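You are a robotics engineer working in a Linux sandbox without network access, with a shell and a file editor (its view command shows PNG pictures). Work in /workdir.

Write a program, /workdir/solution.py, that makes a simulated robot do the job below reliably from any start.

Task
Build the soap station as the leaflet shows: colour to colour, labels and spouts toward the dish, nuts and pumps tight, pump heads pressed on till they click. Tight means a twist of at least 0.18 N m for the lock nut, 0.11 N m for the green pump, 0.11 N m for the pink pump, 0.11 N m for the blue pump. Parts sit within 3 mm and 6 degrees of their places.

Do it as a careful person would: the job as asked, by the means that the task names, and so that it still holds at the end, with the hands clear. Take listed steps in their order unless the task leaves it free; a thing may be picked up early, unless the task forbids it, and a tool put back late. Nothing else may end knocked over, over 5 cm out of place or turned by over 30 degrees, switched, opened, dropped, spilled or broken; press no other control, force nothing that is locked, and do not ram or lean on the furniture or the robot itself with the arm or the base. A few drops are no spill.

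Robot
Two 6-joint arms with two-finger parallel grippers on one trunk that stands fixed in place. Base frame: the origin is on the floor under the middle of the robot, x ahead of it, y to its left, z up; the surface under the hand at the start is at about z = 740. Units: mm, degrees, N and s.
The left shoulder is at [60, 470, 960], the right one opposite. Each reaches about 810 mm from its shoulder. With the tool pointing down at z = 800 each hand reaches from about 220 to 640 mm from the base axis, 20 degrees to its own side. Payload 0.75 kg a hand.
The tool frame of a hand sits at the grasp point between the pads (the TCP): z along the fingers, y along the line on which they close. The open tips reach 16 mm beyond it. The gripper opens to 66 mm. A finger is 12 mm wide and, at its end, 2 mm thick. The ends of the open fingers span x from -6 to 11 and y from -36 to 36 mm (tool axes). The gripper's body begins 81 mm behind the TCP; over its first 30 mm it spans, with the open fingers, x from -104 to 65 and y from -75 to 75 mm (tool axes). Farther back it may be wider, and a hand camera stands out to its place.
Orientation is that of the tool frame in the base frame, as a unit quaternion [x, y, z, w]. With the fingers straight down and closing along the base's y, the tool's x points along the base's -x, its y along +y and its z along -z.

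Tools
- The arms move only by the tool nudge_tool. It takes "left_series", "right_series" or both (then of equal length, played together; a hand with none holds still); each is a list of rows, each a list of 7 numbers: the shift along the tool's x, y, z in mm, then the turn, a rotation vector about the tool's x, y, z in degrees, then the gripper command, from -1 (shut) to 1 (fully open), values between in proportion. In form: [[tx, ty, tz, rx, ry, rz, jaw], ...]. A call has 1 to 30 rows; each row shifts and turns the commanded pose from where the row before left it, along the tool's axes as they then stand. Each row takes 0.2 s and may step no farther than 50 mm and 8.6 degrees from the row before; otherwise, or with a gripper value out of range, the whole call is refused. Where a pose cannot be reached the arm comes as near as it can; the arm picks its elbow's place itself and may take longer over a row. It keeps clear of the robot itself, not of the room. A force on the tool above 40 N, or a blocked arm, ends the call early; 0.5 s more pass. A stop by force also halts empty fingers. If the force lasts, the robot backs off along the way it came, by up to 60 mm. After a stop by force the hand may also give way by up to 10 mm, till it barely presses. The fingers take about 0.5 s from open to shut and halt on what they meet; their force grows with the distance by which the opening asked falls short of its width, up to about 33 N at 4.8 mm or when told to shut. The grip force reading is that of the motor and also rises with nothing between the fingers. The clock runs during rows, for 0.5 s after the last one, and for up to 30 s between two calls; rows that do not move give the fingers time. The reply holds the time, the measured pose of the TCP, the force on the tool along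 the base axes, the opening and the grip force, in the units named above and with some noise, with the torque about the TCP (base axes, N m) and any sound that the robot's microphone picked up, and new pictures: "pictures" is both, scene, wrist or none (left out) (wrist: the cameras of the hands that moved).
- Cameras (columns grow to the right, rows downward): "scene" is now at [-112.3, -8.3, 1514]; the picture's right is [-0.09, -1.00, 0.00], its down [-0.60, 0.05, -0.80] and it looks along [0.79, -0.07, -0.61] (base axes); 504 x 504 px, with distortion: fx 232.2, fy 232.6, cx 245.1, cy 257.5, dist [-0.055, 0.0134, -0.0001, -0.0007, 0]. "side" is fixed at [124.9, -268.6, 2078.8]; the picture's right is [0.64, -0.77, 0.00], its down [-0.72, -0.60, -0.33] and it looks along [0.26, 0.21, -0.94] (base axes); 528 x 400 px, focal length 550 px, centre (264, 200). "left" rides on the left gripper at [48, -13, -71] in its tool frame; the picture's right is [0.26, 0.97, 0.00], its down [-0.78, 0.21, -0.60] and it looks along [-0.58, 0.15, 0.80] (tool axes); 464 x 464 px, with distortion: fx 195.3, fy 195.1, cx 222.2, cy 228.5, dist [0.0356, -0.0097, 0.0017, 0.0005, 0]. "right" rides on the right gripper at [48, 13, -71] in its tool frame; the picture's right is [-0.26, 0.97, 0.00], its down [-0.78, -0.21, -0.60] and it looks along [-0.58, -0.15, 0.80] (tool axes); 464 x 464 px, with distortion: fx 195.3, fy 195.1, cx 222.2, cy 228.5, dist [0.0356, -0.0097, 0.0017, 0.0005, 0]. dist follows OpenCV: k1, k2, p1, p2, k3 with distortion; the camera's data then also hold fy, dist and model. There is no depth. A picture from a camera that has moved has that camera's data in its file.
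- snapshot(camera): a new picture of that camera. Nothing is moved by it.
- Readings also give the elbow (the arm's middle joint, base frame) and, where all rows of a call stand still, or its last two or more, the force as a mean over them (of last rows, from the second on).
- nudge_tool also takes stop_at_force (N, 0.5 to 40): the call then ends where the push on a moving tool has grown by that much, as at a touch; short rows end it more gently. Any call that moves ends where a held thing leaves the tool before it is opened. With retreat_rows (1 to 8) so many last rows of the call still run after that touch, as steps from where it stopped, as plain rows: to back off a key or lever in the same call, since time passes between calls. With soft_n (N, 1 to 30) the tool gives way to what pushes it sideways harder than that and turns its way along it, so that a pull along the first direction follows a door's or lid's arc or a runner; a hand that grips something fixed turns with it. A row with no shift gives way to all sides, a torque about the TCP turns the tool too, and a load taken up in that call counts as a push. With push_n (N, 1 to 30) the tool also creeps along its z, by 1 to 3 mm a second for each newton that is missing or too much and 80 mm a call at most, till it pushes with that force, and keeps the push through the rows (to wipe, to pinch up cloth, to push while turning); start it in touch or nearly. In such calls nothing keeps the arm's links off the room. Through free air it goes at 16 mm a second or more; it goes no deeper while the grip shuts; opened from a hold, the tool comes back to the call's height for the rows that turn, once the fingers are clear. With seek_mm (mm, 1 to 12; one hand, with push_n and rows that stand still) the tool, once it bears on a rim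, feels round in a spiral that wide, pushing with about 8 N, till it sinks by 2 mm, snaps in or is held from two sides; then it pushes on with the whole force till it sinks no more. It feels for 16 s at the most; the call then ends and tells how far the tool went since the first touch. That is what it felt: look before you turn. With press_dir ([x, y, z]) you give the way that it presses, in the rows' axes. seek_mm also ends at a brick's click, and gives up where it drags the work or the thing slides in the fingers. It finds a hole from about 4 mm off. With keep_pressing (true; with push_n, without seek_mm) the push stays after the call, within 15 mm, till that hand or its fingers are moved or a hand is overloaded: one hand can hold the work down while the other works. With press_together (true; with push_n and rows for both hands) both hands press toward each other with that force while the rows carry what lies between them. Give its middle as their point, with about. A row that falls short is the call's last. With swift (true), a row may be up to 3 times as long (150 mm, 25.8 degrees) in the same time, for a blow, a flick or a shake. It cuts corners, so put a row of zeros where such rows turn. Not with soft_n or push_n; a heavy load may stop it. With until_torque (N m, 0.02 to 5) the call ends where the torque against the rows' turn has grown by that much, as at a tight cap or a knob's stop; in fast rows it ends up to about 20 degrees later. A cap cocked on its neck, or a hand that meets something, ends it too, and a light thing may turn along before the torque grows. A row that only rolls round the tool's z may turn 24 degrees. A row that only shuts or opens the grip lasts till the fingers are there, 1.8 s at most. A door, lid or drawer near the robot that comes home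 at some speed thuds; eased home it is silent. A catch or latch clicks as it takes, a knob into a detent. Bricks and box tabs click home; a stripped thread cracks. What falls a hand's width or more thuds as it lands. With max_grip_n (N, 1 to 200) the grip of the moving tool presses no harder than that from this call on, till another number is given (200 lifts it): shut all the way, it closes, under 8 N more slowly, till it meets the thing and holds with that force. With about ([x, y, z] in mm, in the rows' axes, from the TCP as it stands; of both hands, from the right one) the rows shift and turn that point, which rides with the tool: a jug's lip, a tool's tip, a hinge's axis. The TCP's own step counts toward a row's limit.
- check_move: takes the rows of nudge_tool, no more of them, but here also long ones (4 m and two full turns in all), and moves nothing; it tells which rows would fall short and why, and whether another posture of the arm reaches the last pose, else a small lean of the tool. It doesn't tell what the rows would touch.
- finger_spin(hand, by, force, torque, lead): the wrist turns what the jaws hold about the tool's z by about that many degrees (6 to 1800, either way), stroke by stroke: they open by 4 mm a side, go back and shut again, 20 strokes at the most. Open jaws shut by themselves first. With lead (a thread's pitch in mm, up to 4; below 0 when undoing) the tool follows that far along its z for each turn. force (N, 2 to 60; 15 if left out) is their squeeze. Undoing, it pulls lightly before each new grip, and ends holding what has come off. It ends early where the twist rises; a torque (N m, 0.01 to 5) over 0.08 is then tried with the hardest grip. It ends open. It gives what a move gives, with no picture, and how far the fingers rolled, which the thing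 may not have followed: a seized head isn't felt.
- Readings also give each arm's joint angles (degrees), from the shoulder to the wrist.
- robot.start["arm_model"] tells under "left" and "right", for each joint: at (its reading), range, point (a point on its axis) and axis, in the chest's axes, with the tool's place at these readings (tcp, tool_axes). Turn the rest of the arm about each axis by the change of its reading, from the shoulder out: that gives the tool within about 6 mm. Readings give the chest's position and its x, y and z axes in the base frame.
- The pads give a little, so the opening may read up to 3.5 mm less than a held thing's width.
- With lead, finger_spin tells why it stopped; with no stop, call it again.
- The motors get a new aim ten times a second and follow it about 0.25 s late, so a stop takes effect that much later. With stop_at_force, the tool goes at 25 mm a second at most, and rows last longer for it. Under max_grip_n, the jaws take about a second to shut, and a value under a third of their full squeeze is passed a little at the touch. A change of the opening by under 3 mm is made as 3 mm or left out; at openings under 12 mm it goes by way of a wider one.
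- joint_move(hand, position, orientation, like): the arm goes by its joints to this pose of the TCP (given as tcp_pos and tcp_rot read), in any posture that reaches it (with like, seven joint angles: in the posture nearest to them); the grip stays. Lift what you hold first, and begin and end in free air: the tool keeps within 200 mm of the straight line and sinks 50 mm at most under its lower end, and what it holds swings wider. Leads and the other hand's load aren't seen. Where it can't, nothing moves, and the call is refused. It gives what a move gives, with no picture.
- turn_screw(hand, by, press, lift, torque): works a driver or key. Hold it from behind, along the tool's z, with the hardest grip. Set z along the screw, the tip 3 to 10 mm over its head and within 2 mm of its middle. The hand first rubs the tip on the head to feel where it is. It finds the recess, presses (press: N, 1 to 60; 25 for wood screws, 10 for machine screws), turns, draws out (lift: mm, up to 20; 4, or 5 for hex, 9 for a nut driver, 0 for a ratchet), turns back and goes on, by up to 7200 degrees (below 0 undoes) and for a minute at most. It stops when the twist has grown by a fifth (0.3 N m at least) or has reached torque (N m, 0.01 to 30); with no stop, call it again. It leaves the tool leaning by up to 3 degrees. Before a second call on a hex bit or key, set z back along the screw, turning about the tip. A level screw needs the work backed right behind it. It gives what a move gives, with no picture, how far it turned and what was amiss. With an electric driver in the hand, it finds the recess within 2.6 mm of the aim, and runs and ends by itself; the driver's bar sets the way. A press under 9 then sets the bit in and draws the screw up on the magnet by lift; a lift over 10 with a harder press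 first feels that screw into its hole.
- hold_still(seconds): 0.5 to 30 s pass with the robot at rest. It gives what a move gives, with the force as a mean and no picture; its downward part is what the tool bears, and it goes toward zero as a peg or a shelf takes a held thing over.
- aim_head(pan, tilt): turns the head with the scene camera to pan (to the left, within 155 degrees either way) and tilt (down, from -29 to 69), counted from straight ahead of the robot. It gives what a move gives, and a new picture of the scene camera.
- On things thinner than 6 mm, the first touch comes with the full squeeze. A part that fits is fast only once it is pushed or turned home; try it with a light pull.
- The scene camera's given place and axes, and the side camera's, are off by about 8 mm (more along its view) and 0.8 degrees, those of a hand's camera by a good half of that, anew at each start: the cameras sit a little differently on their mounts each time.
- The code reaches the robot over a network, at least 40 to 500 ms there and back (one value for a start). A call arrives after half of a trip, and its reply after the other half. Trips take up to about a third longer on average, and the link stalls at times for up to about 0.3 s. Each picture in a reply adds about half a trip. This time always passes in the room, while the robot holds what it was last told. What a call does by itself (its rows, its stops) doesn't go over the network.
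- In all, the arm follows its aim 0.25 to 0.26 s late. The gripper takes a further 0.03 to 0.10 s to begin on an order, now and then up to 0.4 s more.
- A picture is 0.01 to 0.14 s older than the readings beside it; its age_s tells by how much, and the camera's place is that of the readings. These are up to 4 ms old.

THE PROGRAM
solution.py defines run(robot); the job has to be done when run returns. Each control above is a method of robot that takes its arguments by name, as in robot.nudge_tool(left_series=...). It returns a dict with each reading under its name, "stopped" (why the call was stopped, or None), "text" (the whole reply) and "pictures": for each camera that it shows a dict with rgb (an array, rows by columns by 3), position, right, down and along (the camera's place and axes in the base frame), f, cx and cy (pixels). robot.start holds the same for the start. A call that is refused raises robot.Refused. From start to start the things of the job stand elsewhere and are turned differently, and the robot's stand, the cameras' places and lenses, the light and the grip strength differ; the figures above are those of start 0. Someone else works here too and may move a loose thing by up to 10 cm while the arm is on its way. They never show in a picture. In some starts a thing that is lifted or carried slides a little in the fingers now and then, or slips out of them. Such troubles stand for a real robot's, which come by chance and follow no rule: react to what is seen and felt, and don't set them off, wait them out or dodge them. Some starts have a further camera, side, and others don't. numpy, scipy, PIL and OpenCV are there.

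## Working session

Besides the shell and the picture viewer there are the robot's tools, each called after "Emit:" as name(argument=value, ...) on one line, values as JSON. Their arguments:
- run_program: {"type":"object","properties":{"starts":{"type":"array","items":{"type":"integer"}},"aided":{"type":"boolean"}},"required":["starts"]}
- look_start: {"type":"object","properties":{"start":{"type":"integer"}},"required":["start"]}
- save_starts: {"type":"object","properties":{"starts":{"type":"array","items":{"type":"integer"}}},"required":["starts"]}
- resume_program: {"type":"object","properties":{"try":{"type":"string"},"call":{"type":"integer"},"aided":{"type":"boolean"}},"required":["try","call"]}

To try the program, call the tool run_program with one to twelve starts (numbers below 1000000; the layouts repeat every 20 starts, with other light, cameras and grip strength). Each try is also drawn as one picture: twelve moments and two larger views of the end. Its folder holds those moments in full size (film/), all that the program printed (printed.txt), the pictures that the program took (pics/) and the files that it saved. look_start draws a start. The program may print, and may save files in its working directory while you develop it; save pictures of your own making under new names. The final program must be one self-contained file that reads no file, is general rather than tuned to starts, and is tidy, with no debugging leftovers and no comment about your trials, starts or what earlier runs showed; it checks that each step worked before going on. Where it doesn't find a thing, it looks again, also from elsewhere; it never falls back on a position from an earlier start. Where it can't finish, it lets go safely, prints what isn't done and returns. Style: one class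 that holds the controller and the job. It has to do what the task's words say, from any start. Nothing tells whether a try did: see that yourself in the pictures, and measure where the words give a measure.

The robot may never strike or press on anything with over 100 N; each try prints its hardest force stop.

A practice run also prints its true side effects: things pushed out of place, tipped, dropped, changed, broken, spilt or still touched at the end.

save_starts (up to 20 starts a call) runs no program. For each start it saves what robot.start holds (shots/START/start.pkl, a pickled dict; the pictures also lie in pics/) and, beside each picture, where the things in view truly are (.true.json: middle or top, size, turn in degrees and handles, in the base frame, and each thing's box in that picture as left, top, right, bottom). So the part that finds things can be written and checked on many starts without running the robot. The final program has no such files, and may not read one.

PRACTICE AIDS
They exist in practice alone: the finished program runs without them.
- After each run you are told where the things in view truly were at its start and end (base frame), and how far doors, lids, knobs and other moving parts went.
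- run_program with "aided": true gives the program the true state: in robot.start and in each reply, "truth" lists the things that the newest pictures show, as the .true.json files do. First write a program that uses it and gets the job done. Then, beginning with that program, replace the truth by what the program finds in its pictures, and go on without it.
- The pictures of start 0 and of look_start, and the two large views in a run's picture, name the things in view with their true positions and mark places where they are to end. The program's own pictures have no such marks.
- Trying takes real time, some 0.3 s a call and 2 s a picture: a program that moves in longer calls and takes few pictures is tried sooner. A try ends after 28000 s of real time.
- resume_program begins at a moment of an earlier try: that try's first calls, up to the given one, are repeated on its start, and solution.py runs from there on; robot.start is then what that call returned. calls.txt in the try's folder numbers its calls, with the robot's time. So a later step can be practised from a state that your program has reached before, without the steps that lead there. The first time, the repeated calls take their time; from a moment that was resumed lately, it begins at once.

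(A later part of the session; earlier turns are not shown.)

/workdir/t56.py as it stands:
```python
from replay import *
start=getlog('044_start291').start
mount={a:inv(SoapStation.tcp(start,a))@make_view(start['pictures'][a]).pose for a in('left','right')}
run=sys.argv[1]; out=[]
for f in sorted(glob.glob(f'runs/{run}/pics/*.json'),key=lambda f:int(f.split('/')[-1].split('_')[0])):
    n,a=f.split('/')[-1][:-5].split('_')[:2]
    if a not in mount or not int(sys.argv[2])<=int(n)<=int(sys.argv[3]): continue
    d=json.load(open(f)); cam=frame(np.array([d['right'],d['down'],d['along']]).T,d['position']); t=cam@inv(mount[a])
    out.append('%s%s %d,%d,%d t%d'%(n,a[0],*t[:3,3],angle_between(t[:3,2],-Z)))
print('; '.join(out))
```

Emit:
run_program(starts=[376,377,378,379,380,381,382,383,384,385])

```text
start 376: the program ran to its end; ended at 1713 s after 791 calls; force stops 0; side effects: none; picture: runs/050_start376/film.png
truly, at the start (base frame, mm): soap station stand middle [425.0, 105.0, 800.0], turned -18.0 degrees; drip dish middle [376.0, -50.0, 752.0], turned 0.0 degrees; drip grid middle [376.0, -125.0, 754.0], turned 0.0 degrees; lock bar middle [426.0, -197.0, 760.0], turned 0.0 degrees; green pump bottle middle [462.0, 351.0, 800.0], turned -90.0 degrees; pink pump bottle middle [480.0, 504.0, 800.0], turned 129.0 degrees; blue pump bottle middle [443.0, 417.0, 800.0], turned 176.0 degrees; lock nut middle [500.0, -40.0, 753.0], turned -154.0 degrees; lock nut middle [483.0, -142.0, 753.0], turned -36.0 degrees; green pump middle [390.0, 425.0, 802.0], turned -90.0 degrees; green pump head middle [317.0, 350.0, 753.0], turned -25.0 degrees; pink pump middle [390.0, 351.0, 802.0], turned -90.0 degrees; pink pump head middle [317.0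, 424.0, 753.0], turned -25.0 degrees; blue pump middle [501.0, 428.0, 759.0], turned 70.0 degrees; blue pump head middle [317.0, 498.0, 753.0], turned -25.0 degrees; soap stand tray middle [426.0, -125.0, 748.0], turned -90.0 degrees
truly, at the end (base frame, mm): soap station stand middle [347.0, 130.0, 800.0], turned -86.0 degrees; drip dish middle [313.0, 128.0, 760.0], turned 94.0 degrees; drip grid middle [314.0, 129.0, 766.0], turned 94.0 degrees; lock bar middle [381.0, 132.0, 841.0], turned -86.0 degrees; green pump bottle middle [377.0, 189.0, 808.0], turned -87.0 degrees; pink pump bottle middle [382.0, 133.0, 808.0], turned -86.0 degrees; blue pump bottle middle [386.0, 76.0, 808.0], turned -86.0 degrees; lock nut middle [374.0, 238.0, 855.0], turned 134.0 degrees; lock nut middle [389.0, 27.0, 855.0], turned -34.0 degrees; green pump middle [377.0, 189.0, 833.0], turned -115.0 degrees; green pump head middle [356.0, 188.0, 886.0], turned -86.0 degrees; pink pump middle [382.0, 133.0, 833.0], turned -118.0 degrees; pink pump head middle [361.0, 131.0, 886.0], turned -86.0 degrees; blue pump middle [386.0, 76.0, 833.0], turned -156.0 degrees; blue pump head middle [364.0, 75.0, 885.0], turned -87.0 degrees; pump bottle tray middle [427.0, 425.0, 779.0], turned -90.0 degrees
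The soap station is built.

start 377: the program ran to its end; ended at 2140 s after 1030 calls; force stops 0; side effects: none; picture: runs/050_start377/film.png
truly, at the start (base frame, mm): soap station stand middle [561.0, 53.0, 800.0], turned 73.0 degrees; drip dish middle [476.0, -150.0, 752.0], turned 0.0 degrees; drip grid middle [476.0, -225.0, 754.0], turned 0.0 degrees; lock bar middle [526.0, -297.0, 760.0], turned 0.0 degrees; green pump bottle middle [562.0, 251.0, 800.0], turned -90.0 degrees; pink pump bottle middle [562.0, 399.0, 800.0], turned -90.0 degrees; blue pump bottle middle [562.0, 325.0, 800.0], turned -90.0 degrees; lock nut middle [579.0, -129.0, 753.0], turned -13.0 degrees; lock nut middle [596.0, -223.0, 753.0], turned -90.0 degrees; green pump middle [490.0, 325.0, 802.0], turned -90.0 degrees; green pump head middle [417.0, 250.0, 753.0], turned -25.0 degrees; pink pump middle [490.0, 251.0, 802.0], turned -90.0 degrees; pink pump head middle [417.0, 324.0, 753.0], turned -25.0 degrees; blue pump middle [490.0, 399.0, 802.0], turned -90.0 degrees; blue pump head middle [417.0, 398.0, 753.0], turned -25.0 degrees; pump bottle tray middle [526.0, 325.0, 779.0], turned -90.0 degrees
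truly, at the end (base frame, mm): soap station stand middle [445.0, 43.0, 800.0], turned 87.0 degrees; drip dish middle [479.0, 41.0, 760.0], turned 88.0 degrees; drip grid middle [480.0, 41.0, 766.0], turned 88.0 degrees; lock bar middle [411.0, 44.0, 841.0], turned 88.0 degrees; green pump bottle middle [408.0, -13.0, 808.0], turned 89.0 degrees; pink pump bottle middle [411.0, 44.0, 808.0], turned 88.0 degrees; blue pump bottle middle [413.0, 101.0, 808.0], turned 86.0 degrees; lock nut middle [405.0, -62.0, 855.0], turned -43.0 degrees; lock nut middle [415.0, 150.0, 855.0], turned -23.0 degrees; green pump middle [408.0, -13.0, 836.0], turned -115.0 degrees; green pump head middle [428.0, -13.0, 891.0], turned 87.0 degrees; pink pump middle [411.0, 44.0, 833.0], turned -146.0 degrees; pink pump head middle [432.0, 44.0, 885.0], turned 89.0 degrees; blue pump middle [413.0, 101.0, 833.0], turned -125.0 degrees; blue pump head middle [434.0, 101.0, 885.0], turned 88.0 degrees; pump bottle tray middle [524.0, 326.0, 779.0], turned -90.0 degrees
The soap station is built.

start 378: the program ran to its end; ended at 2048 s after 847 calls; force stops 0; side effects: none; picture: runs/050_start378/film.png
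truly, at the start (base frame, mm): soap station stand middle [494.0, 58.0, 800.0], turned 12.0 degrees; drip dish middle [426.0, -150.0, 752.0], turned 0.0 degrees; drip grid middle [426.0, -225.0, 754.0], turned 0.0 degrees; lock bar middle [476.0, -297.0, 760.0], turned 0.0 degrees; green pump bottle middle [512.0, 251.0, 800.0], turned -90.0 degrees; pink pump bottle middle [512.0, 399.0, 800.0], turned -90.0 degrees; blue pump bottle middle [512.0, 325.0, 800.0], turned -90.0 degrees; lock nut middle [564.0, -176.0, 753.0], turned -87.0 degrees; lock nut middle [524.0, -228.0, 753.0], turned 5.0 degrees; green pump middle [440.0, 325.0, 802.0], turned -90.0 degrees; green pump head middle [367.0, 250.0, 753.0], turned -25.0 degrees; pink pump middle [440.0, 251.0, 802.0], turned -90.0 degrees; pink pump head middle [367.0, 324.0, 753.0], turned -25.0 degrees; blue pump middle [440.0, 399.0, 802.0], turned -90.0 degrees; blue pump head middle [367.0, 398.0, 753.0], turned -25.0 degrees; soap stand tray middle [476.0, -225.0, 748.0], turned -90.0 degrees
truly, at the end (base frame, mm): soap station stand middle [386.0, 66.0, 800.0], turned 82.0 degrees; drip dish middle [419.0, 62.0, 760.0], turned 82.0 degrees; drip grid middle [418.0, 62.0, 766.0], turned -98.0 degrees; lock bar middle [352.0, 71.0, 841.0], turned -98.0 degrees; green pump bottle middle [343.0, 14.0, 808.0], turned 81.0 degrees; pink pump bottle middle [352.0, 70.0, 808.0], turned 82.0 degrees; blue pump bottle middle [359.0, 127.0, 808.0], turned 81.0 degrees; lock nut middle [365.0, 176.0, 855.0], turned -4.0 degrees; lock nut middle [337.0, -34.0, 855.0], turned 9.0 degrees; green pump middle [343.0, 14.0, 833.0], turned -110.0 degrees; green pump head middle [364.0, 12.0, 885.0], turned 83.0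 degrees; pink pump middle [352.0, 70.0, 833.0], turned -123.0 degrees; pink pump head middle [373.0, 67.0, 885.0], turned 82.0 degrees; blue pump middle [359.0, 127.0, 833.0], turned -130.0 degrees; blue pump head middle [380.0, 125.0, 885.0], turned 83.0 degrees; pump bottle tray middle [475.0, 326.0, 779.0], turned -90.0 degrees
The soap station is built.

start 379: the program ran to its end; ended at 1922 s after 742 calls; force stops 0; side effects: none; picture: runs/050_start379/film.png
truly, at the start (base frame, mm): soap station stand middle [445.0, 39.0, 800.0], turned -172.0 degrees; drip dish middle [389.0, -153.0, 752.0], turned -7.0 degrees; drip grid middle [380.0, -227.0, 754.0], turned -7.0 degrees; lock bar middle [420.0, -305.0, 760.0], turned -7.0 degrees; green pump bottle middle [462.0, 251.0, 800.0], turned -90.0 degrees; pink pump bottle middle [462.0, 399.0, 800.0], turned -90.0 degrees; blue pump bottle middle [479.0, 317.0, 800.0], turned 171.0 degrees; lock nut middle [508.0, -173.0, 753.0], turned -97.0 degrees; lock nut middle [485.0, -245.0, 753.0], turned -71.0 degrees; green pump middle [412.0, 323.0, 759.0], turned 132.0 degrees; green pump head middle [317.0, 250.0, 753.0], turned -25.0 degrees; pink pump middle [390.0, 251.0, 802.0], turned -90.0 degrees; pink pump head middle [317.0, 324.0, 753.0], turned -25.0 degrees; blue pump middle [390.0, 399.0, 802.0], turned -90.0 degrees; blue pump head middle [317.0, 398.0, 753.0], turned -25.0 degrees; pump bottle tray middle [426.0, 325.0, 779.0], turned -90.0 degrees
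truly, at the end (base frame, mm): soap station stand middle [337.0, 44.0, 800.0], turned 84.0 degrees; drip dish middle [371.0, 41.0, 760.0], turned 84.0 degrees; drip grid middle [370.0, 40.0, 766.0], turned -95.0 degrees; lock bar middle [303.0, 48.0, 841.0], turned 84.0 degrees; green pump bottle middle [297.0, -9.0, 808.0], turned 84.0 degrees; pink pump bottle middle [302.0, 48.0, 808.0], turned 84.0 degrees; blue pump bottle middle [308.0, 104.0, 808.0], turned 83.0 degrees; lock nut middle [292.0, -58.0, 855.0], turned -122.0 degrees; lock nut middle [313.0, 153.0, 855.0], turned 26.0 degrees; green pump middle [297.0, -9.0, 833.0], turned -81.0 degrees; green pump head middle [319.0, -11.0, 885.0], turned 84.0 degrees; pink pump middle [302.0, 48.0, 833.0], turned -112.0 degrees; pink pump head middle [323.0, 46.0, 886.0], turned 84.0 degrees; blue pump middle [308.0, 104.0, 833.0], turned -142.0 degrees; blue pump head middle [329.0, 102.0, 884.0], turned 85.0 degrees; pump bottle tray middle [426.0, 325.0, 779.0], turned -90.0 degrees
The soap station is built.

start 380: the program ran to its end; ended at 2088 s after 816 calls; force stops 0; side effects: none; picture: runs/050_start380/film.png
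truly, at the start (base frame, mm): soap station stand middle [522.0, 2.0, 800.0], turned 177.0 degrees; drip dish middle [488.0, -204.0, 752.0], turned -4.0 degrees; drip grid middle [484.0, -279.0, 754.0], turned -4.0 degrees; lock bar middle [529.0, -354.0, 760.0], turned -4.0 degrees; green pump bottle middle [562.0, 201.0, 800.0], turned -90.0 degrees; pink pump bottle middle [562.0, 349.0, 800.0], turned -90.0 degrees; blue pump bottle middle [562.0, 275.0, 800.0], turned -90.0 degrees; lock nut middle [608.0, -217.0, 753.0], turned -94.0 degrees; lock nut middle [603.0, -284.0, 753.0], turned -94.0 degrees; green pump middle [490.0, 275.0, 802.0], turned -90.0 degrees; green pump head middle [417.0, 200.0, 753.0], turned -25.0 degrees; pink pump middle [490.0, 201.0, 802.0], turned -90.0 degrees; pink pump head middle [417.0, 274.0, 753.0], turned -25.0 degrees; blue pump middle [490.0, 349.0, 802.0], turned -90.0 degrees; blue pump head middle [417.0, 348.0, 753.0], turned -25.0 degrees; pump bottle tray middle [526.0, 275.0, 779.0], turned -90.0 degrees
truly, at the end (base frame, mm): soap station stand middle [431.0, 24.0, 800.0], turned 86.0 degrees; drip dish middle [464.0, 22.0, 760.0], turned 86.0 degrees; drip grid middle [465.0, 21.0, 766.0], turned -94.0 degrees; lock bar middle [396.0, 27.0, 841.0], turned -94.0 degrees; green pump bottle middle [391.0, -30.0, 808.0], turned 86.0 degrees; pink pump bottle middle [395.0, 27.0, 808.0], turned 86.0 degrees; blue pump bottle middle [400.0, 84.0, 808.0], turned 84.0 degrees; lock nut middle [403.0, 132.0, 855.0], turned -13.0 degrees; lock nut middle [388.0, -79.0, 855.0], turned -54.0 degrees; green pump middle [391.0, -30.0, 833.0], turned -49.0 degrees; green pump head middle [413.0, -31.0, 885.0],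 turned 87.0 degrees; pink pump middle [395.0, 27.0, 833.0], turned -124.0 degrees; pink pump head middle [416.0, 25.0, 885.0], turned 86.0 degrees; blue pump middle [400.0, 84.0, 833.0], turned -125.0 degrees; blue pump head middle [421.0, 82.0, 885.0], turned 87.0 degrees; pump bottle tray middle [523.0, 276.0, 779.0], turned -90.0 degrees
The soap station is built.

start 381: the program ran to its end; ended at 1694 s after 815 calls; force stops 0; side effects: none; picture: runs/050_start381/film.png
truly, at the start (base frame, mm): soap station stand middle [408.0, 61.0, 800.0], turned -34.0 degrees; drip dish middle [376.0, -150.0, 752.0], turned 0.0 degrees; drip grid middle [376.0, -225.0, 754.0], turned 0.0 degrees; lock bar middle [426.0, -297.0, 760.0], turned 0.0 degrees; green pump bottle middle [462.0, 251.0, 800.0], turned -90.0 degrees; pink pump bottle middle [496.0, 390.0, 800.0], turned -95.0 degrees; blue pump bottle middle [462.0, 325.0, 800.0], turned -90.0 degrees; lock nut middle [496.0, -155.0, 753.0], turned -90.0 degrees; lock nut middle [496.0, -223.0, 753.0], turned -90.0 degrees; green pump middle [390.0, 325.0, 802.0], turned -90.0 degrees; green pump head middle [317.0, 250.0, 753.0], turned -25.0 degrees; pink pump middle [390.0, 251.0, 802.0], turned -90.0 degrees; pink pump head middle [317.0, 324.0, 753.0], turned -25.0 degrees; blue pump middle [422.0, 433.0, 761.0], turned 75.0 degrees; blue pump head middle [317.0, 398.0, 753.0], turned -25.0 degrees; pump bottle tray middle [426.0, 325.0, 779.0], turned -90.0 degrees
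truly, at the end (base frame, mm): soap station stand middle [334.0, 55.0, 800.0], turned 87.0 degrees; drip dish middle [368.0, 53.0, 760.0], turned 87.0 degrees; drip grid middle [367.0, 53.0, 766.0], turned -93.0 degrees; lock bar middle [300.0, 57.0, 841.0], turned 87.0 degrees; green pump bottle middle [296.0, 0.0, 808.0], turned 89.0 degrees; pink pump bottle middle [300.0, 57.0, 808.0], turned 87.0 degrees; blue pump bottle middle [302.0, 114.0, 808.0], turned 86.0 degrees; lock nut middle [305.0, 162.0, 855.0], turned 6.0 degrees; lock nut middle [294.0, -49.0, 855.0], turned -70.0 degrees; green pump middle [296.0, 0.0, 833.0], turned -135.0 degrees; green pump head middle [318.0, -1.0, 885.0], turned 87.0 degrees; pink pump middle [300.0, 57.0, 833.0], turned -123.0 degrees; pink pump head middle [321.0, 56.0, 886.0], turned 86.0 degrees; blue pump middle [302.0, 114.0, 833.0], turned 175.0 degrees; blue pump head middle [323.0, 113.0, 886.0], turned 88.0 degrees; pump bottle tray middle [426.0, 325.0, 779.0], turned -90.0 degrees
The soap station is built.

start 382: the program ran to its end; ended at 1840 s after 787 calls; force stops 0; side effects: none; picture: runs/050_start382/film.png
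truly, at the start (base frame, mm): soap station stand middle [485.0, 81.0, 800.0], turned 13.0 degrees; drip dish middle [423.0, -100.0, 752.0], turned 0.0 degrees; drip grid middle [423.0, -175.0, 754.0], turned 0.0 degrees; lock bar middle [473.0, -246.0, 760.0], turned 0.0 degrees; green pump bottle middle [512.0, 301.0, 800.0], turned -90.0 degrees; pink pump bottle middle [554.0, 454.0, 800.0], turned 177.0 degrees; blue pump bottle middle [512.0, 375.0, 800.0], turned -90.0 degrees; lock nut middle [543.0, -104.0, 753.0], turned -90.0 degrees; lock nut middle [529.0, -171.0, 753.0], turned 36.0 degrees; green pump middle [440.0, 375.0, 802.0], turned -90.0 degrees; green pump head middle [367.0, 300.0, 753.0], turned -25.0 degrees; pink pump middle [440.0, 301.0, 802.0], turned -90.0 degrees; pink pump head middle [367.0, 374.0, 753.0], turned -25.0 degrees; blue pump middle [568.0, 382.0, 759.0], turned 73.0 degrees; blue pump head middle [367.0, 448.0, 753.0], turned -25.0 degrees; pump bottle tray middle [476.0, 375.0, 779.0], turned -90.0 degrees
truly, at the end (base frame, mm): soap station stand middle [380.0, 74.0, 800.0], turned 80.0 degrees; drip dish middle [413.0, 68.0, 760.0], turned 80.0 degrees; drip grid middle [413.0, 68.0, 766.0], turned 80.0 degrees; lock bar middle [347.0, 80.0, 841.0], turned -100.0 degrees; green pump bottle middle [336.0, 24.0, 808.0], turned 79.0 degrees; pink pump bottle middle [346.0, 80.0, 808.0], turned 80.0 degrees; blue pump bottle middle [355.0, 136.0, 808.0], turned 79.0 degrees; lock nut middle [327.0, -24.0, 855.0], turned -86.0 degrees; lock nut middle [364.0, 184.0, 855.0], turned 101.0 degrees; green pump middle [336.0, 24.0, 833.0], turned -142.0 degrees; green pump head middle [357.0, 20.0, 885.0], turned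 80.0 degrees; pink pump middle [346.0, 80.0, 833.0], turned -119.0 degrees; pink pump head middle [367.0, 76.0, 886.0], turned 79.0 degrees; blue pump middle [355.0, 136.0, 833.0], turned 72.0 degrees; blue pump head middle [376.0, 132.0, 885.0], turned 81.0 degrees; pump bottle tray middle [476.0, 375.0, 779.0], turned -90.0 degrees
The soap station is built.

start 383: the program ran to its end; ended at 1866 s after 657 calls; force stops 0; side effects: ss nut1 on the floor; picture: runs/050_start383/film.png
truly, at the start (base frame, mm): soap station stand middle [581.0, 72.0, 800.0], turned -2.0 degrees; drip dish middle [526.0, -150.0, 752.0], turned 0.0 degrees; drip grid middle [526.0, -225.0, 754.0], turned 0.0 degrees; lock bar middle [576.0, -297.0, 760.0], turned 0.0 degrees; green pump bottle middle [612.0, 251.0, 800.0], turned -90.0 degrees; pink pump bottle middle [633.0, 401.0, 800.0], turned -176.0 degrees; blue pump bottle middle [612.0, 325.0, 800.0], turned -90.0 degrees; lock nut middle [646.0, -155.0, 753.0], turned -90.0 degrees; lock nut middle [652.0, -205.0, 753.0], turned -131.0 degrees; green pump middle [540.0, 325.0, 802.0], turned -90.0 degrees; green pump head middle [467.0, 250.0, 753.0], turned -25.0 degrees; pink pump middle [540.0, 251.0, 802.0], turned -90.0 degrees; pink pump head middle [467.0, 324.0, 753.0], turned -25.0 degrees; blue pump middle [540.0, 399.0, 802.0], turned -90.0 degrees; blue pump head middle [467.0, 398.0, 753.0], turned -25.0 degrees; soap stand tray middle [576.0, -225.0, 748.0], turned -90.0 degrees
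truly, at the end (base frame, mm): soap station stand middle [474.0, 70.0, 800.0], turned 87.0 degrees; drip dish middle [509.0, 68.0, 760.0], turned 87.0 degrees; drip grid middle [509.0, 69.0, 766.0], turned 88.0 degrees; lock bar middle [439.0, 72.0, 841.0], turned 87.0 degrees; green pump bottle middle [437.0, 15.0, 808.0], turned 87.0 degrees; pink pump bottle middle [440.0, 71.0, 808.0], turned 88.0 degrees; blue pump bottle middle [442.0, 129.0, 808.0], turned 89.0 degrees; lock nut middle [434.0, -34.0, 855.0], turned -84.0 degrees; lock nut middle [448.0, 116.0, 9.0], turned 173.0 degrees; green pump middle [540.0, 325.0, 802.0], turned -90.0 degrees; green pump head middle [467.0, 250.0, 753.0], turned -25.0 degrees; pink pump middle [540.0, 251.0, 802.0], turned -90.0 degrees; pink pump head middle [467.0, 324.0, 753.0], turned -25.0 degrees; blue pump middle [540.0, 399.0, 802.0], turned -90.0 degrees; blue pump head middle [467.0, 398.0, 753.0], turned -25.0 degrees; pump bottle tray middle [576.0, 325.0, 779.0], turned -90.0 degrees
Stopped: the nut 2 was tried too often
Not done: put nut 2, screw nut 2, put green pump, screw green pump, put pink pump, screw pink pump, put blue pump, screw blue pump, put green head, press green head, put pink head, press pink head, put blue head, press blue head, turn green head, turn pink head, turn blue head.

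start 384: the program ran to its end; ended at 2759 s after 992 calls; force stops 0; side effects: none; picture: runs/050_start384/film.png
truly, at the start (base frame, mm): soap station stand middle [436.0, 143.0, 800.0], turned 26.0 degrees; drip dish middle [376.0, -50.0, 752.0], turned 0.0 degrees; drip grid middle [376.0, -125.0, 754.0], turned 0.0 degrees; lock bar middle [426.0, -197.0, 760.0], turned 0.0 degrees; green pump bottle middle [462.0, 351.0, 800.0], turned -90.0 degrees; pink pump bottle middle [462.0, 499.0, 800.0], turned -90.0 degrees; blue pump bottle middle [462.0, 425.0, 800.0], turned -90.0 degrees; lock nut middle [516.0, -58.0, 753.0], turned 120.0 degrees; lock nut middle [496.0, -123.0, 753.0], turned -90.0 degrees; green pump middle [390.0, 425.0, 802.0], turned -90.0 degrees; green pump head middle [317.0, 350.0, 753.0], turned -25.0 degrees; pink pump middle [390.0, 351.0, 802.0], turned -90.0 degrees; pink pump head middle [317.0, 424.0, 753.0], turned -25.0 degrees; blue pump middle [390.0, 499.0, 802.0], turned -90.0 degrees; blue pump head middle [317.0, 498.0, 753.0], turned -25.0 degrees; pump bottle tray middle [426.0, 425.0, 779.0], turned -90.0 degrees
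truly, at the end (base frame, mm): soap station stand middle [333.0, 130.0, 800.0], turned -94.0 degrees; drip dish middle [298.0, 132.0, 760.0], turned 86.0 degrees; drip grid middle [298.0, 132.0, 766.0], turned 86.0 degrees; lock bar middle [367.0, 127.0, 841.0], turned 85.0 degrees; green pump bottle middle [372.0, 184.0, 808.0], turned -95.0 degrees; pink pump bottle middle [368.0, 127.0, 808.0], turned -96.0 degrees; blue pump bottle middle [363.0, 71.0, 808.0], turned -96.0 degrees; lock nut middle [376.0, 233.0, 855.0], turned -12.0 degrees; lock nut middle [360.0, 22.0, 855.0], turned -97.0 degrees; green pump middle [372.0, 184.0, 833.0], turned -150.0 degrees; green pump head middle [313.0, 173.0, 783.0], turned 180.0 degrees; pink pump middle [368.0, 127.0, 833.0], turned -124.0 degrees; pink pump head middle [319.0, 426.0, 753.0], turned -26.0 degrees; blue pump middle [363.0, 71.0, 833.0], turned -154.0 degrees; blue pump head middle [319.0, 500.0, 753.0], turned -25.0 degrees; pump bottle tray middle [428.0, 427.0, 779.0], turned -90.0 degrees
Stopped: the green head was tried too often
Not done: put green head, press green head, put pink head, press pink head, put blue head, press blue head, turn green head, turn pink head, turn blue head.

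start 385: the program ran to its end; ended at 1879 s after 761 calls; force stops 0; side effects: none; picture: runs/050_start385/film.png
truly, at the start (base frame, mm): soap station stand middle [433.0, 87.0, 800.0], turned 142.0 degrees; drip dish middle [361.0, -102.0, 752.0], turned 1.0 degrees; drip grid middle [363.0, -177.0, 754.0], turned 1.0 degrees; lock bar middle [414.0, -248.0, 760.0], turned 1.0 degrees; green pump bottle middle [462.0, 301.0, 800.0], turned -90.0 degrees; pink pump bottle middle [462.0, 449.0, 800.0], turned -90.0 degrees; blue pump bottle middle [499.0, 367.0, 800.0], turned 134.0 degrees; lock nut middle [501.0, -97.0, 753.0], turned 31.0 degrees; lock nut middle [461.0, -169.0, 753.0], turned -179.0 degrees; green pump middle [390.0, 375.0, 802.0], turned -90.0 degrees; green pump head middle [317.0, 300.0, 753.0], turned -25.0 degrees; pink pump middle [390.0, 301.0, 802.0], turned -90.0 degrees; pink pump head middle [317.0, 374.0, 753.0], turned -25.0 degrees; blue pump middle [390.0, 449.0, 802.0], turned -90.0 degrees; blue pump head middle [317.0, 448.0, 753.0], turned -25.0 degrees; pump bottle tray middle [426.0, 375.0, 779.0], turned -90.0 degrees
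truly, at the end (base frame, mm): soap station stand middle [327.0, 68.0, 800.0], turned 87.0 degrees; drip dish middle [361.0, 66.0, 760.0], turned -93.0 degrees; drip grid middle [361.0, 65.0, 766.0], turned -93.0 degrees; lock bar middle [293.0, 70.0, 841.0], turned -93.0 degrees; green pump bottle middle [290.0, 12.0, 808.0], turned 87.0 degrees; pink pump bottle middle [293.0, 70.0, 808.0], turned 87.0 degrees; blue pump bottle middle [296.0, 127.0, 808.0], turned 87.0 degrees; lock nut middle [287.0, -36.0, 855.0], turned -5.0 degrees; lock nut middle [298.0, 175.0, 855.0], turned 124.0 degrees; green pump middle [290.0, 12.0, 833.0], turned -137.0 degrees; green pump head middle [311.0, 11.0, 885.0], turned 87.0 degrees; pink pump middle [293.0, 70.0, 833.0], turned -122.0 degrees; pink pump head middle [314.0, 68.0, 886.0], turned 86.0 degrees; blue pump middle [296.0, 127.0, 833.0], turned -128.0 degrees; blue pump head middle [317.0, 126.0, 885.0], turned 88.0 degrees; pump bottle tray middle [426.0, 376.0, 779.0], turned -90.0 degrees
The soap station is built.
```

```bash
cd /workdir; cmp solution.py final_050.py && echo same; echo 383; python t56.py 050_start383 370 520 | cut -c1-2600; echo 384; python t56.py 050_start384 590 730 | cut -c1-2600; echo 377; python t56.py 050_start377 560 960 | cut -c1-4800
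```

```text
same
383
370r 648,-213,765 t50; 372r 646,-214,792 t49; 374r 441,116,897 t58; 376r 446,112,880 t58; 378r 448,117,880 t53; 380r 436,107,881 t57; 389r 436,109,883 t58; 390r 435,109,881 t57; 391r 436,109,882 t57; 400r 436,109,913 t58; 401r 450,-93,923 t1; 403r 451,-93,895 t2; 405r 450,-93,864 t2; 406r 450,-93,862 t2; 408r 450,-94,868 t2; 416r 451,-96,871 t1; 419r 450,-94,864 t2; 424r 450,-92,872 t2; 426r 449,-94,863 t1; 432r 451,-95,871 t1; 434r 448,-96,861 t2; 436r 449,-95,868 t2; 444r 447,-96,873 t2; 446r 446,-98,862 t2; 448r 448,-98,866 t2; 452r 451,-97,869 t1; 454r 446,-99,862 t2; 456r 448,-98,864 t1; 461r 449,-100,872 t1; 463r 445,-100,861 t2; 465r 445,-98,867 t2; 468r 444,-99,864 t1; 469r 444,-97,864 t1; 470r 446,-96,863 t1; 472r 446,-97,863 t1; 475r 446,-98,872 t1; 477r 444,-100,861 t2; 479r 446,-97,869 t1; 481r 445,-100,862 t2; 484r 440,-98,867 t2; 485r 440,-97,867 t2; 486r 439,-96,867 t2; 487r 441,-97,867 t2; 490r 442,-101,905 t2; 492l 439,112,920 t3; 494l 441,114,895 t2; 496l 441,115,862 t2; 502l 361,-38,943 t35; 504l 468,47,982 t19; 505l 360,-34,949 t31; 506l 430,62,920 t17; 507l 436,152,925 t32; 508l 521,123,903 t32; 509l 453,42,987 t22; 510l 448,57,983 t24; 511l 495,130,920 t28; 512l 417,65,942 t17; 513l 380,-34,907 t36; 514l 454,17,994 t19; 518l 430,-8,954 t20; 519l 350,2,925 t36; 520l 497,89,1000 t13
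384
590l 384,31,875 t2; 592l 382,30,863 t3; 595l 380,30,868 t2; 596l 380,31,868 t2; 600l 380,31,909 t2; 601l 439,202,919 t30; 602l 256,205,950 t17; 603l 371,107,979 t18; 604l 390,427,905 t2; 606l 390,426,879 t2; 609l 390,427,837 t2; 611l 388,427,931 t3; 612l 379,194,975 t3; 614l 377,193,959 t3; 615l 376,194,929 t3; 618l 376,193,887 t3; 619l 376,193,886 t3; 625l 379,193,913 t4; 626l 378,191,919 t3; 628l 376,193,896 t3; 629l 378,191,896 t2; 631l 377,193,865 t3; 632l 377,192,864 t3; 633l 378,191,863 t2; 643l 379,190,872 t2; 645l 376,191,864 t2; 647l 378,191,866 t3; 652l 381,189,872 t2; 654l 378,191,864 t2; 656l 377,192,864 t2; 658l 376,192,864 t2; 663l 374,194,903 t3; 664l 390,357,907 t2; 666l 387,355,877 t3; 668l 389,355,880 t2; 671l 387,355,836 t2; 672l 389,354,836 t2; 675l 389,354,932 t2; 676l 379,135,975 t3; 678l 380,137,962 t3; 679l 379,136,961 t3; 680l 378,135,930 t3; 682l 380,135,887 t3; 683l 378,134,886 t3; 685l 379,135,890 t3; 692l 376,136,912 t4; 693l 379,137,920 t3; 695l 377,136,897 t3; 697l 379,135,898 t2; 699l 378,136,864 t3; 702l 378,134,870 t3; 704l 378,135,864 t2; 712l 379,133,871 t2; 714l 377,136,863 t3; 716l 380,134,868 t2; 718l 379,136,864 t3; 725l 381,134,872 t2; 727l 377,135,862 t2; 729l 380,135,867 t3; 730l 378,135,868 t3
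377
560r 582,-141,787 t22; 562r 585,-138,794 t23; 564r 582,-140,792 t23; 567r 584,-140,768 t23; 569r 583,-139,772 t23; 571r 582,-138,805 t23; 572r 419,-78,905 t19; 574r 421,-76,886 t18; 575r 422,-76,886 t19; 580r 422,-74,915 t19; 581r 591,-232,807 t35; 584r 591,-237,780 t36; 585r 592,-235,779 t36; 586r 589,-237,778 t35; 588r 590,-236,780 t36; 591r 590,-237,758 t35; 592r 590,-235,759 t36; 594r 589,-234,787 t35; 596r 416,129,900 t38; 598r 421,128,882 t38; 600r 421,129,888 t39; 606r 420,126,905 t37; 607r 420,-72,923 t5; 609r 421,-74,899 t5; 610r 423,-72,898 t5; 612r 422,-73,867 t5; 622r 423,-72,869 t5; 623r 421,-71,870 t5; 624r 422,-71,870 t5; 628r 423,-72,869 t5; 630r 421,-72,866 t5; 631r 422,-73,866 t5; 637r 424,-70,872 t5; 639r 421,-72,865 t5; 644r 421,-72,872 t5; 646r 419,-73,870 t5; 651r 416,-73,873 t5; 653r 412,-74,866 t5; 659r 411,-72,875 t5; 661r 408,-74,867 t5; 662r 409,-73,866 t5; 665r 405,-71,869 t5; 666r 405,-70,869 t5; 667r 406,-71,868 t5; 668r 406,-73,868 t5; 670r 409,-70,873 t5; 672r 402,-75,867 t5; 674r 405,-72,868 t4; 675r 406,-73,868 t4; 677r 404,-73,868 t4; 678r 403,-72,868 t4; 679r 396,-65,867 t5; 680r 396,-65,867 t5; 683r 408,-75,871 t4; 685r 413,-77,867 t5; 692r 414,-77,903 t5; 694l 413,144,920 t0; 697l 413,144,897 t1; 698l 414,143,897 t0; 700l 412,144,865 t1; 702l 413,144,866 t0; 709l 414,142,873 t0; 711l 413,143,862 t0; 713l 414,143,869 t1; 717l 416,143,871 t1; 719l 413,144,865 t1; 720l 414,142,865 t0; 725l 415,142,873 t0; 727l 414,145,864 t1; 728l 415,143,863 t0; 734l 416,143,872 t0; 737l 414,145,864 t0; 738l 416,143,864 t0; 739l 415,145,864 t0; 745l 417,143,873 t0; 747l 415,147,866 t1; 748l 417,146,864 t0; 753l 415,147,872 t1; 755l 414,147,864 t1; 757l 417,146,864 t1; 760l 416,147,867 t0; 761l 415,149,867 t1; 762l 417,149,867 t1; 763l 418,147,867 t1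; 765l 419,145,870 t0; 767l 417,146,865 t0; 769l 415,147,864 t0; 770l 416,148,864 t0; 771l 416,149,864 t0; 772l 416,149,864 t0; 775l 416,149,902 t0; 776l 486,131,912 t24; 777l 407,104,933 t16; 778l 314,-16,919 t35; 780l 489,326,904 t19; 782l 484,327,877 t19; 783l 485,326,877 t19; 786l 484,328,839 t19; 787l 485,327,838 t20; 789l 483,328,929 t19; 790l 409,-10,976 t19; 792l 412,-9,961 t19; 793l 411,-11,930 t19; 795l 411,-10,888 t19; 802l 409,-7,912 t18; 804r 414,-26,927 t5; 806r 412,-26,898 t5; 808r 413,-24,894 t5; 810r 413,-25,865 t5; 812r 415,-23,871 t5; 814r 414,-24,868 t5; 831r 416,-26,906 t4; 833l 486,254,906 t9; 835l 484,254,877 t8; 836l 486,253,878 t9; 839l 486,254,836 t9; 841l 485,255,930 t9; 842l 409,44,974 t9; 844l 412,46,960 t8; 845l 412,42,929 t9; 847l 411,46,884 t8; 849l 412,43,888 t9; 850l 412,44,888 t9; 857l 414,44,914 t8; 858l 414,41,924 t0; 860l 413,43,895 t1; 862l 415,42,901 t0; 864l 414,41,864 t1; 872l 414,38,876 t0; 874l 414,42,867 t1; 876l 414,42,867 t0; 881l 416,41,872 t0; 883l 412,42,863 t1; 885l 414,40,864 t0; 886l 415,41,865 t0; 888l 413,43,866 t0; 889l 412,44,866 t0; 897l 412,46,909 t0; 898l 489,401,905 t0; 900l 487,401,878 t0; 903l 487,401,837 t0; 905l 485,403,931 t0; 906l 415,102,975 t0; 908l 413,102,961 t1; 909l 411,101,928 t1; 911l 414,103,889 t1; 912l 413,103,887 t1; 918l 414,102,909 t2; 919l 415,101,922 t0; 921l 414,102,898 t0; 923l 413,102,863 t1; 925l 414,100,867 t0; 926l 414,101,867 t1; 934l 416,97,873 t0; 936l 413,102,862 t1; 938l 413,100,869 t0; 940l 414,101,866 t0; 945l 418,97,872 t0; 947l 414,101,865 t0; 949l 413,103,866 t0; 950l 412,105,865 t0; 951l 412,105,865 t1; 955l 412,106,901 t1; 956l 408,118,924 t21; 957l 330,-2,917 t30; 958l 443,34,946 t9; 960l 426,270,866 t9
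```

```bash
cd /workdir && cmp solution.py final_050.py && echo same && python3 -m py_compile solution.py && echo compiles && wc -l solution.py && grep -nE "open\(|pickle|truth|imwrite|\.save\(|np\.load|imread" solution.py | head; grep -nE "^class |^def run" solution.py
```

```text
same
compiles
2364 solution.py
855:class Trouble(Exception):
859:class SoapStation:
2363:def run(robot):
```

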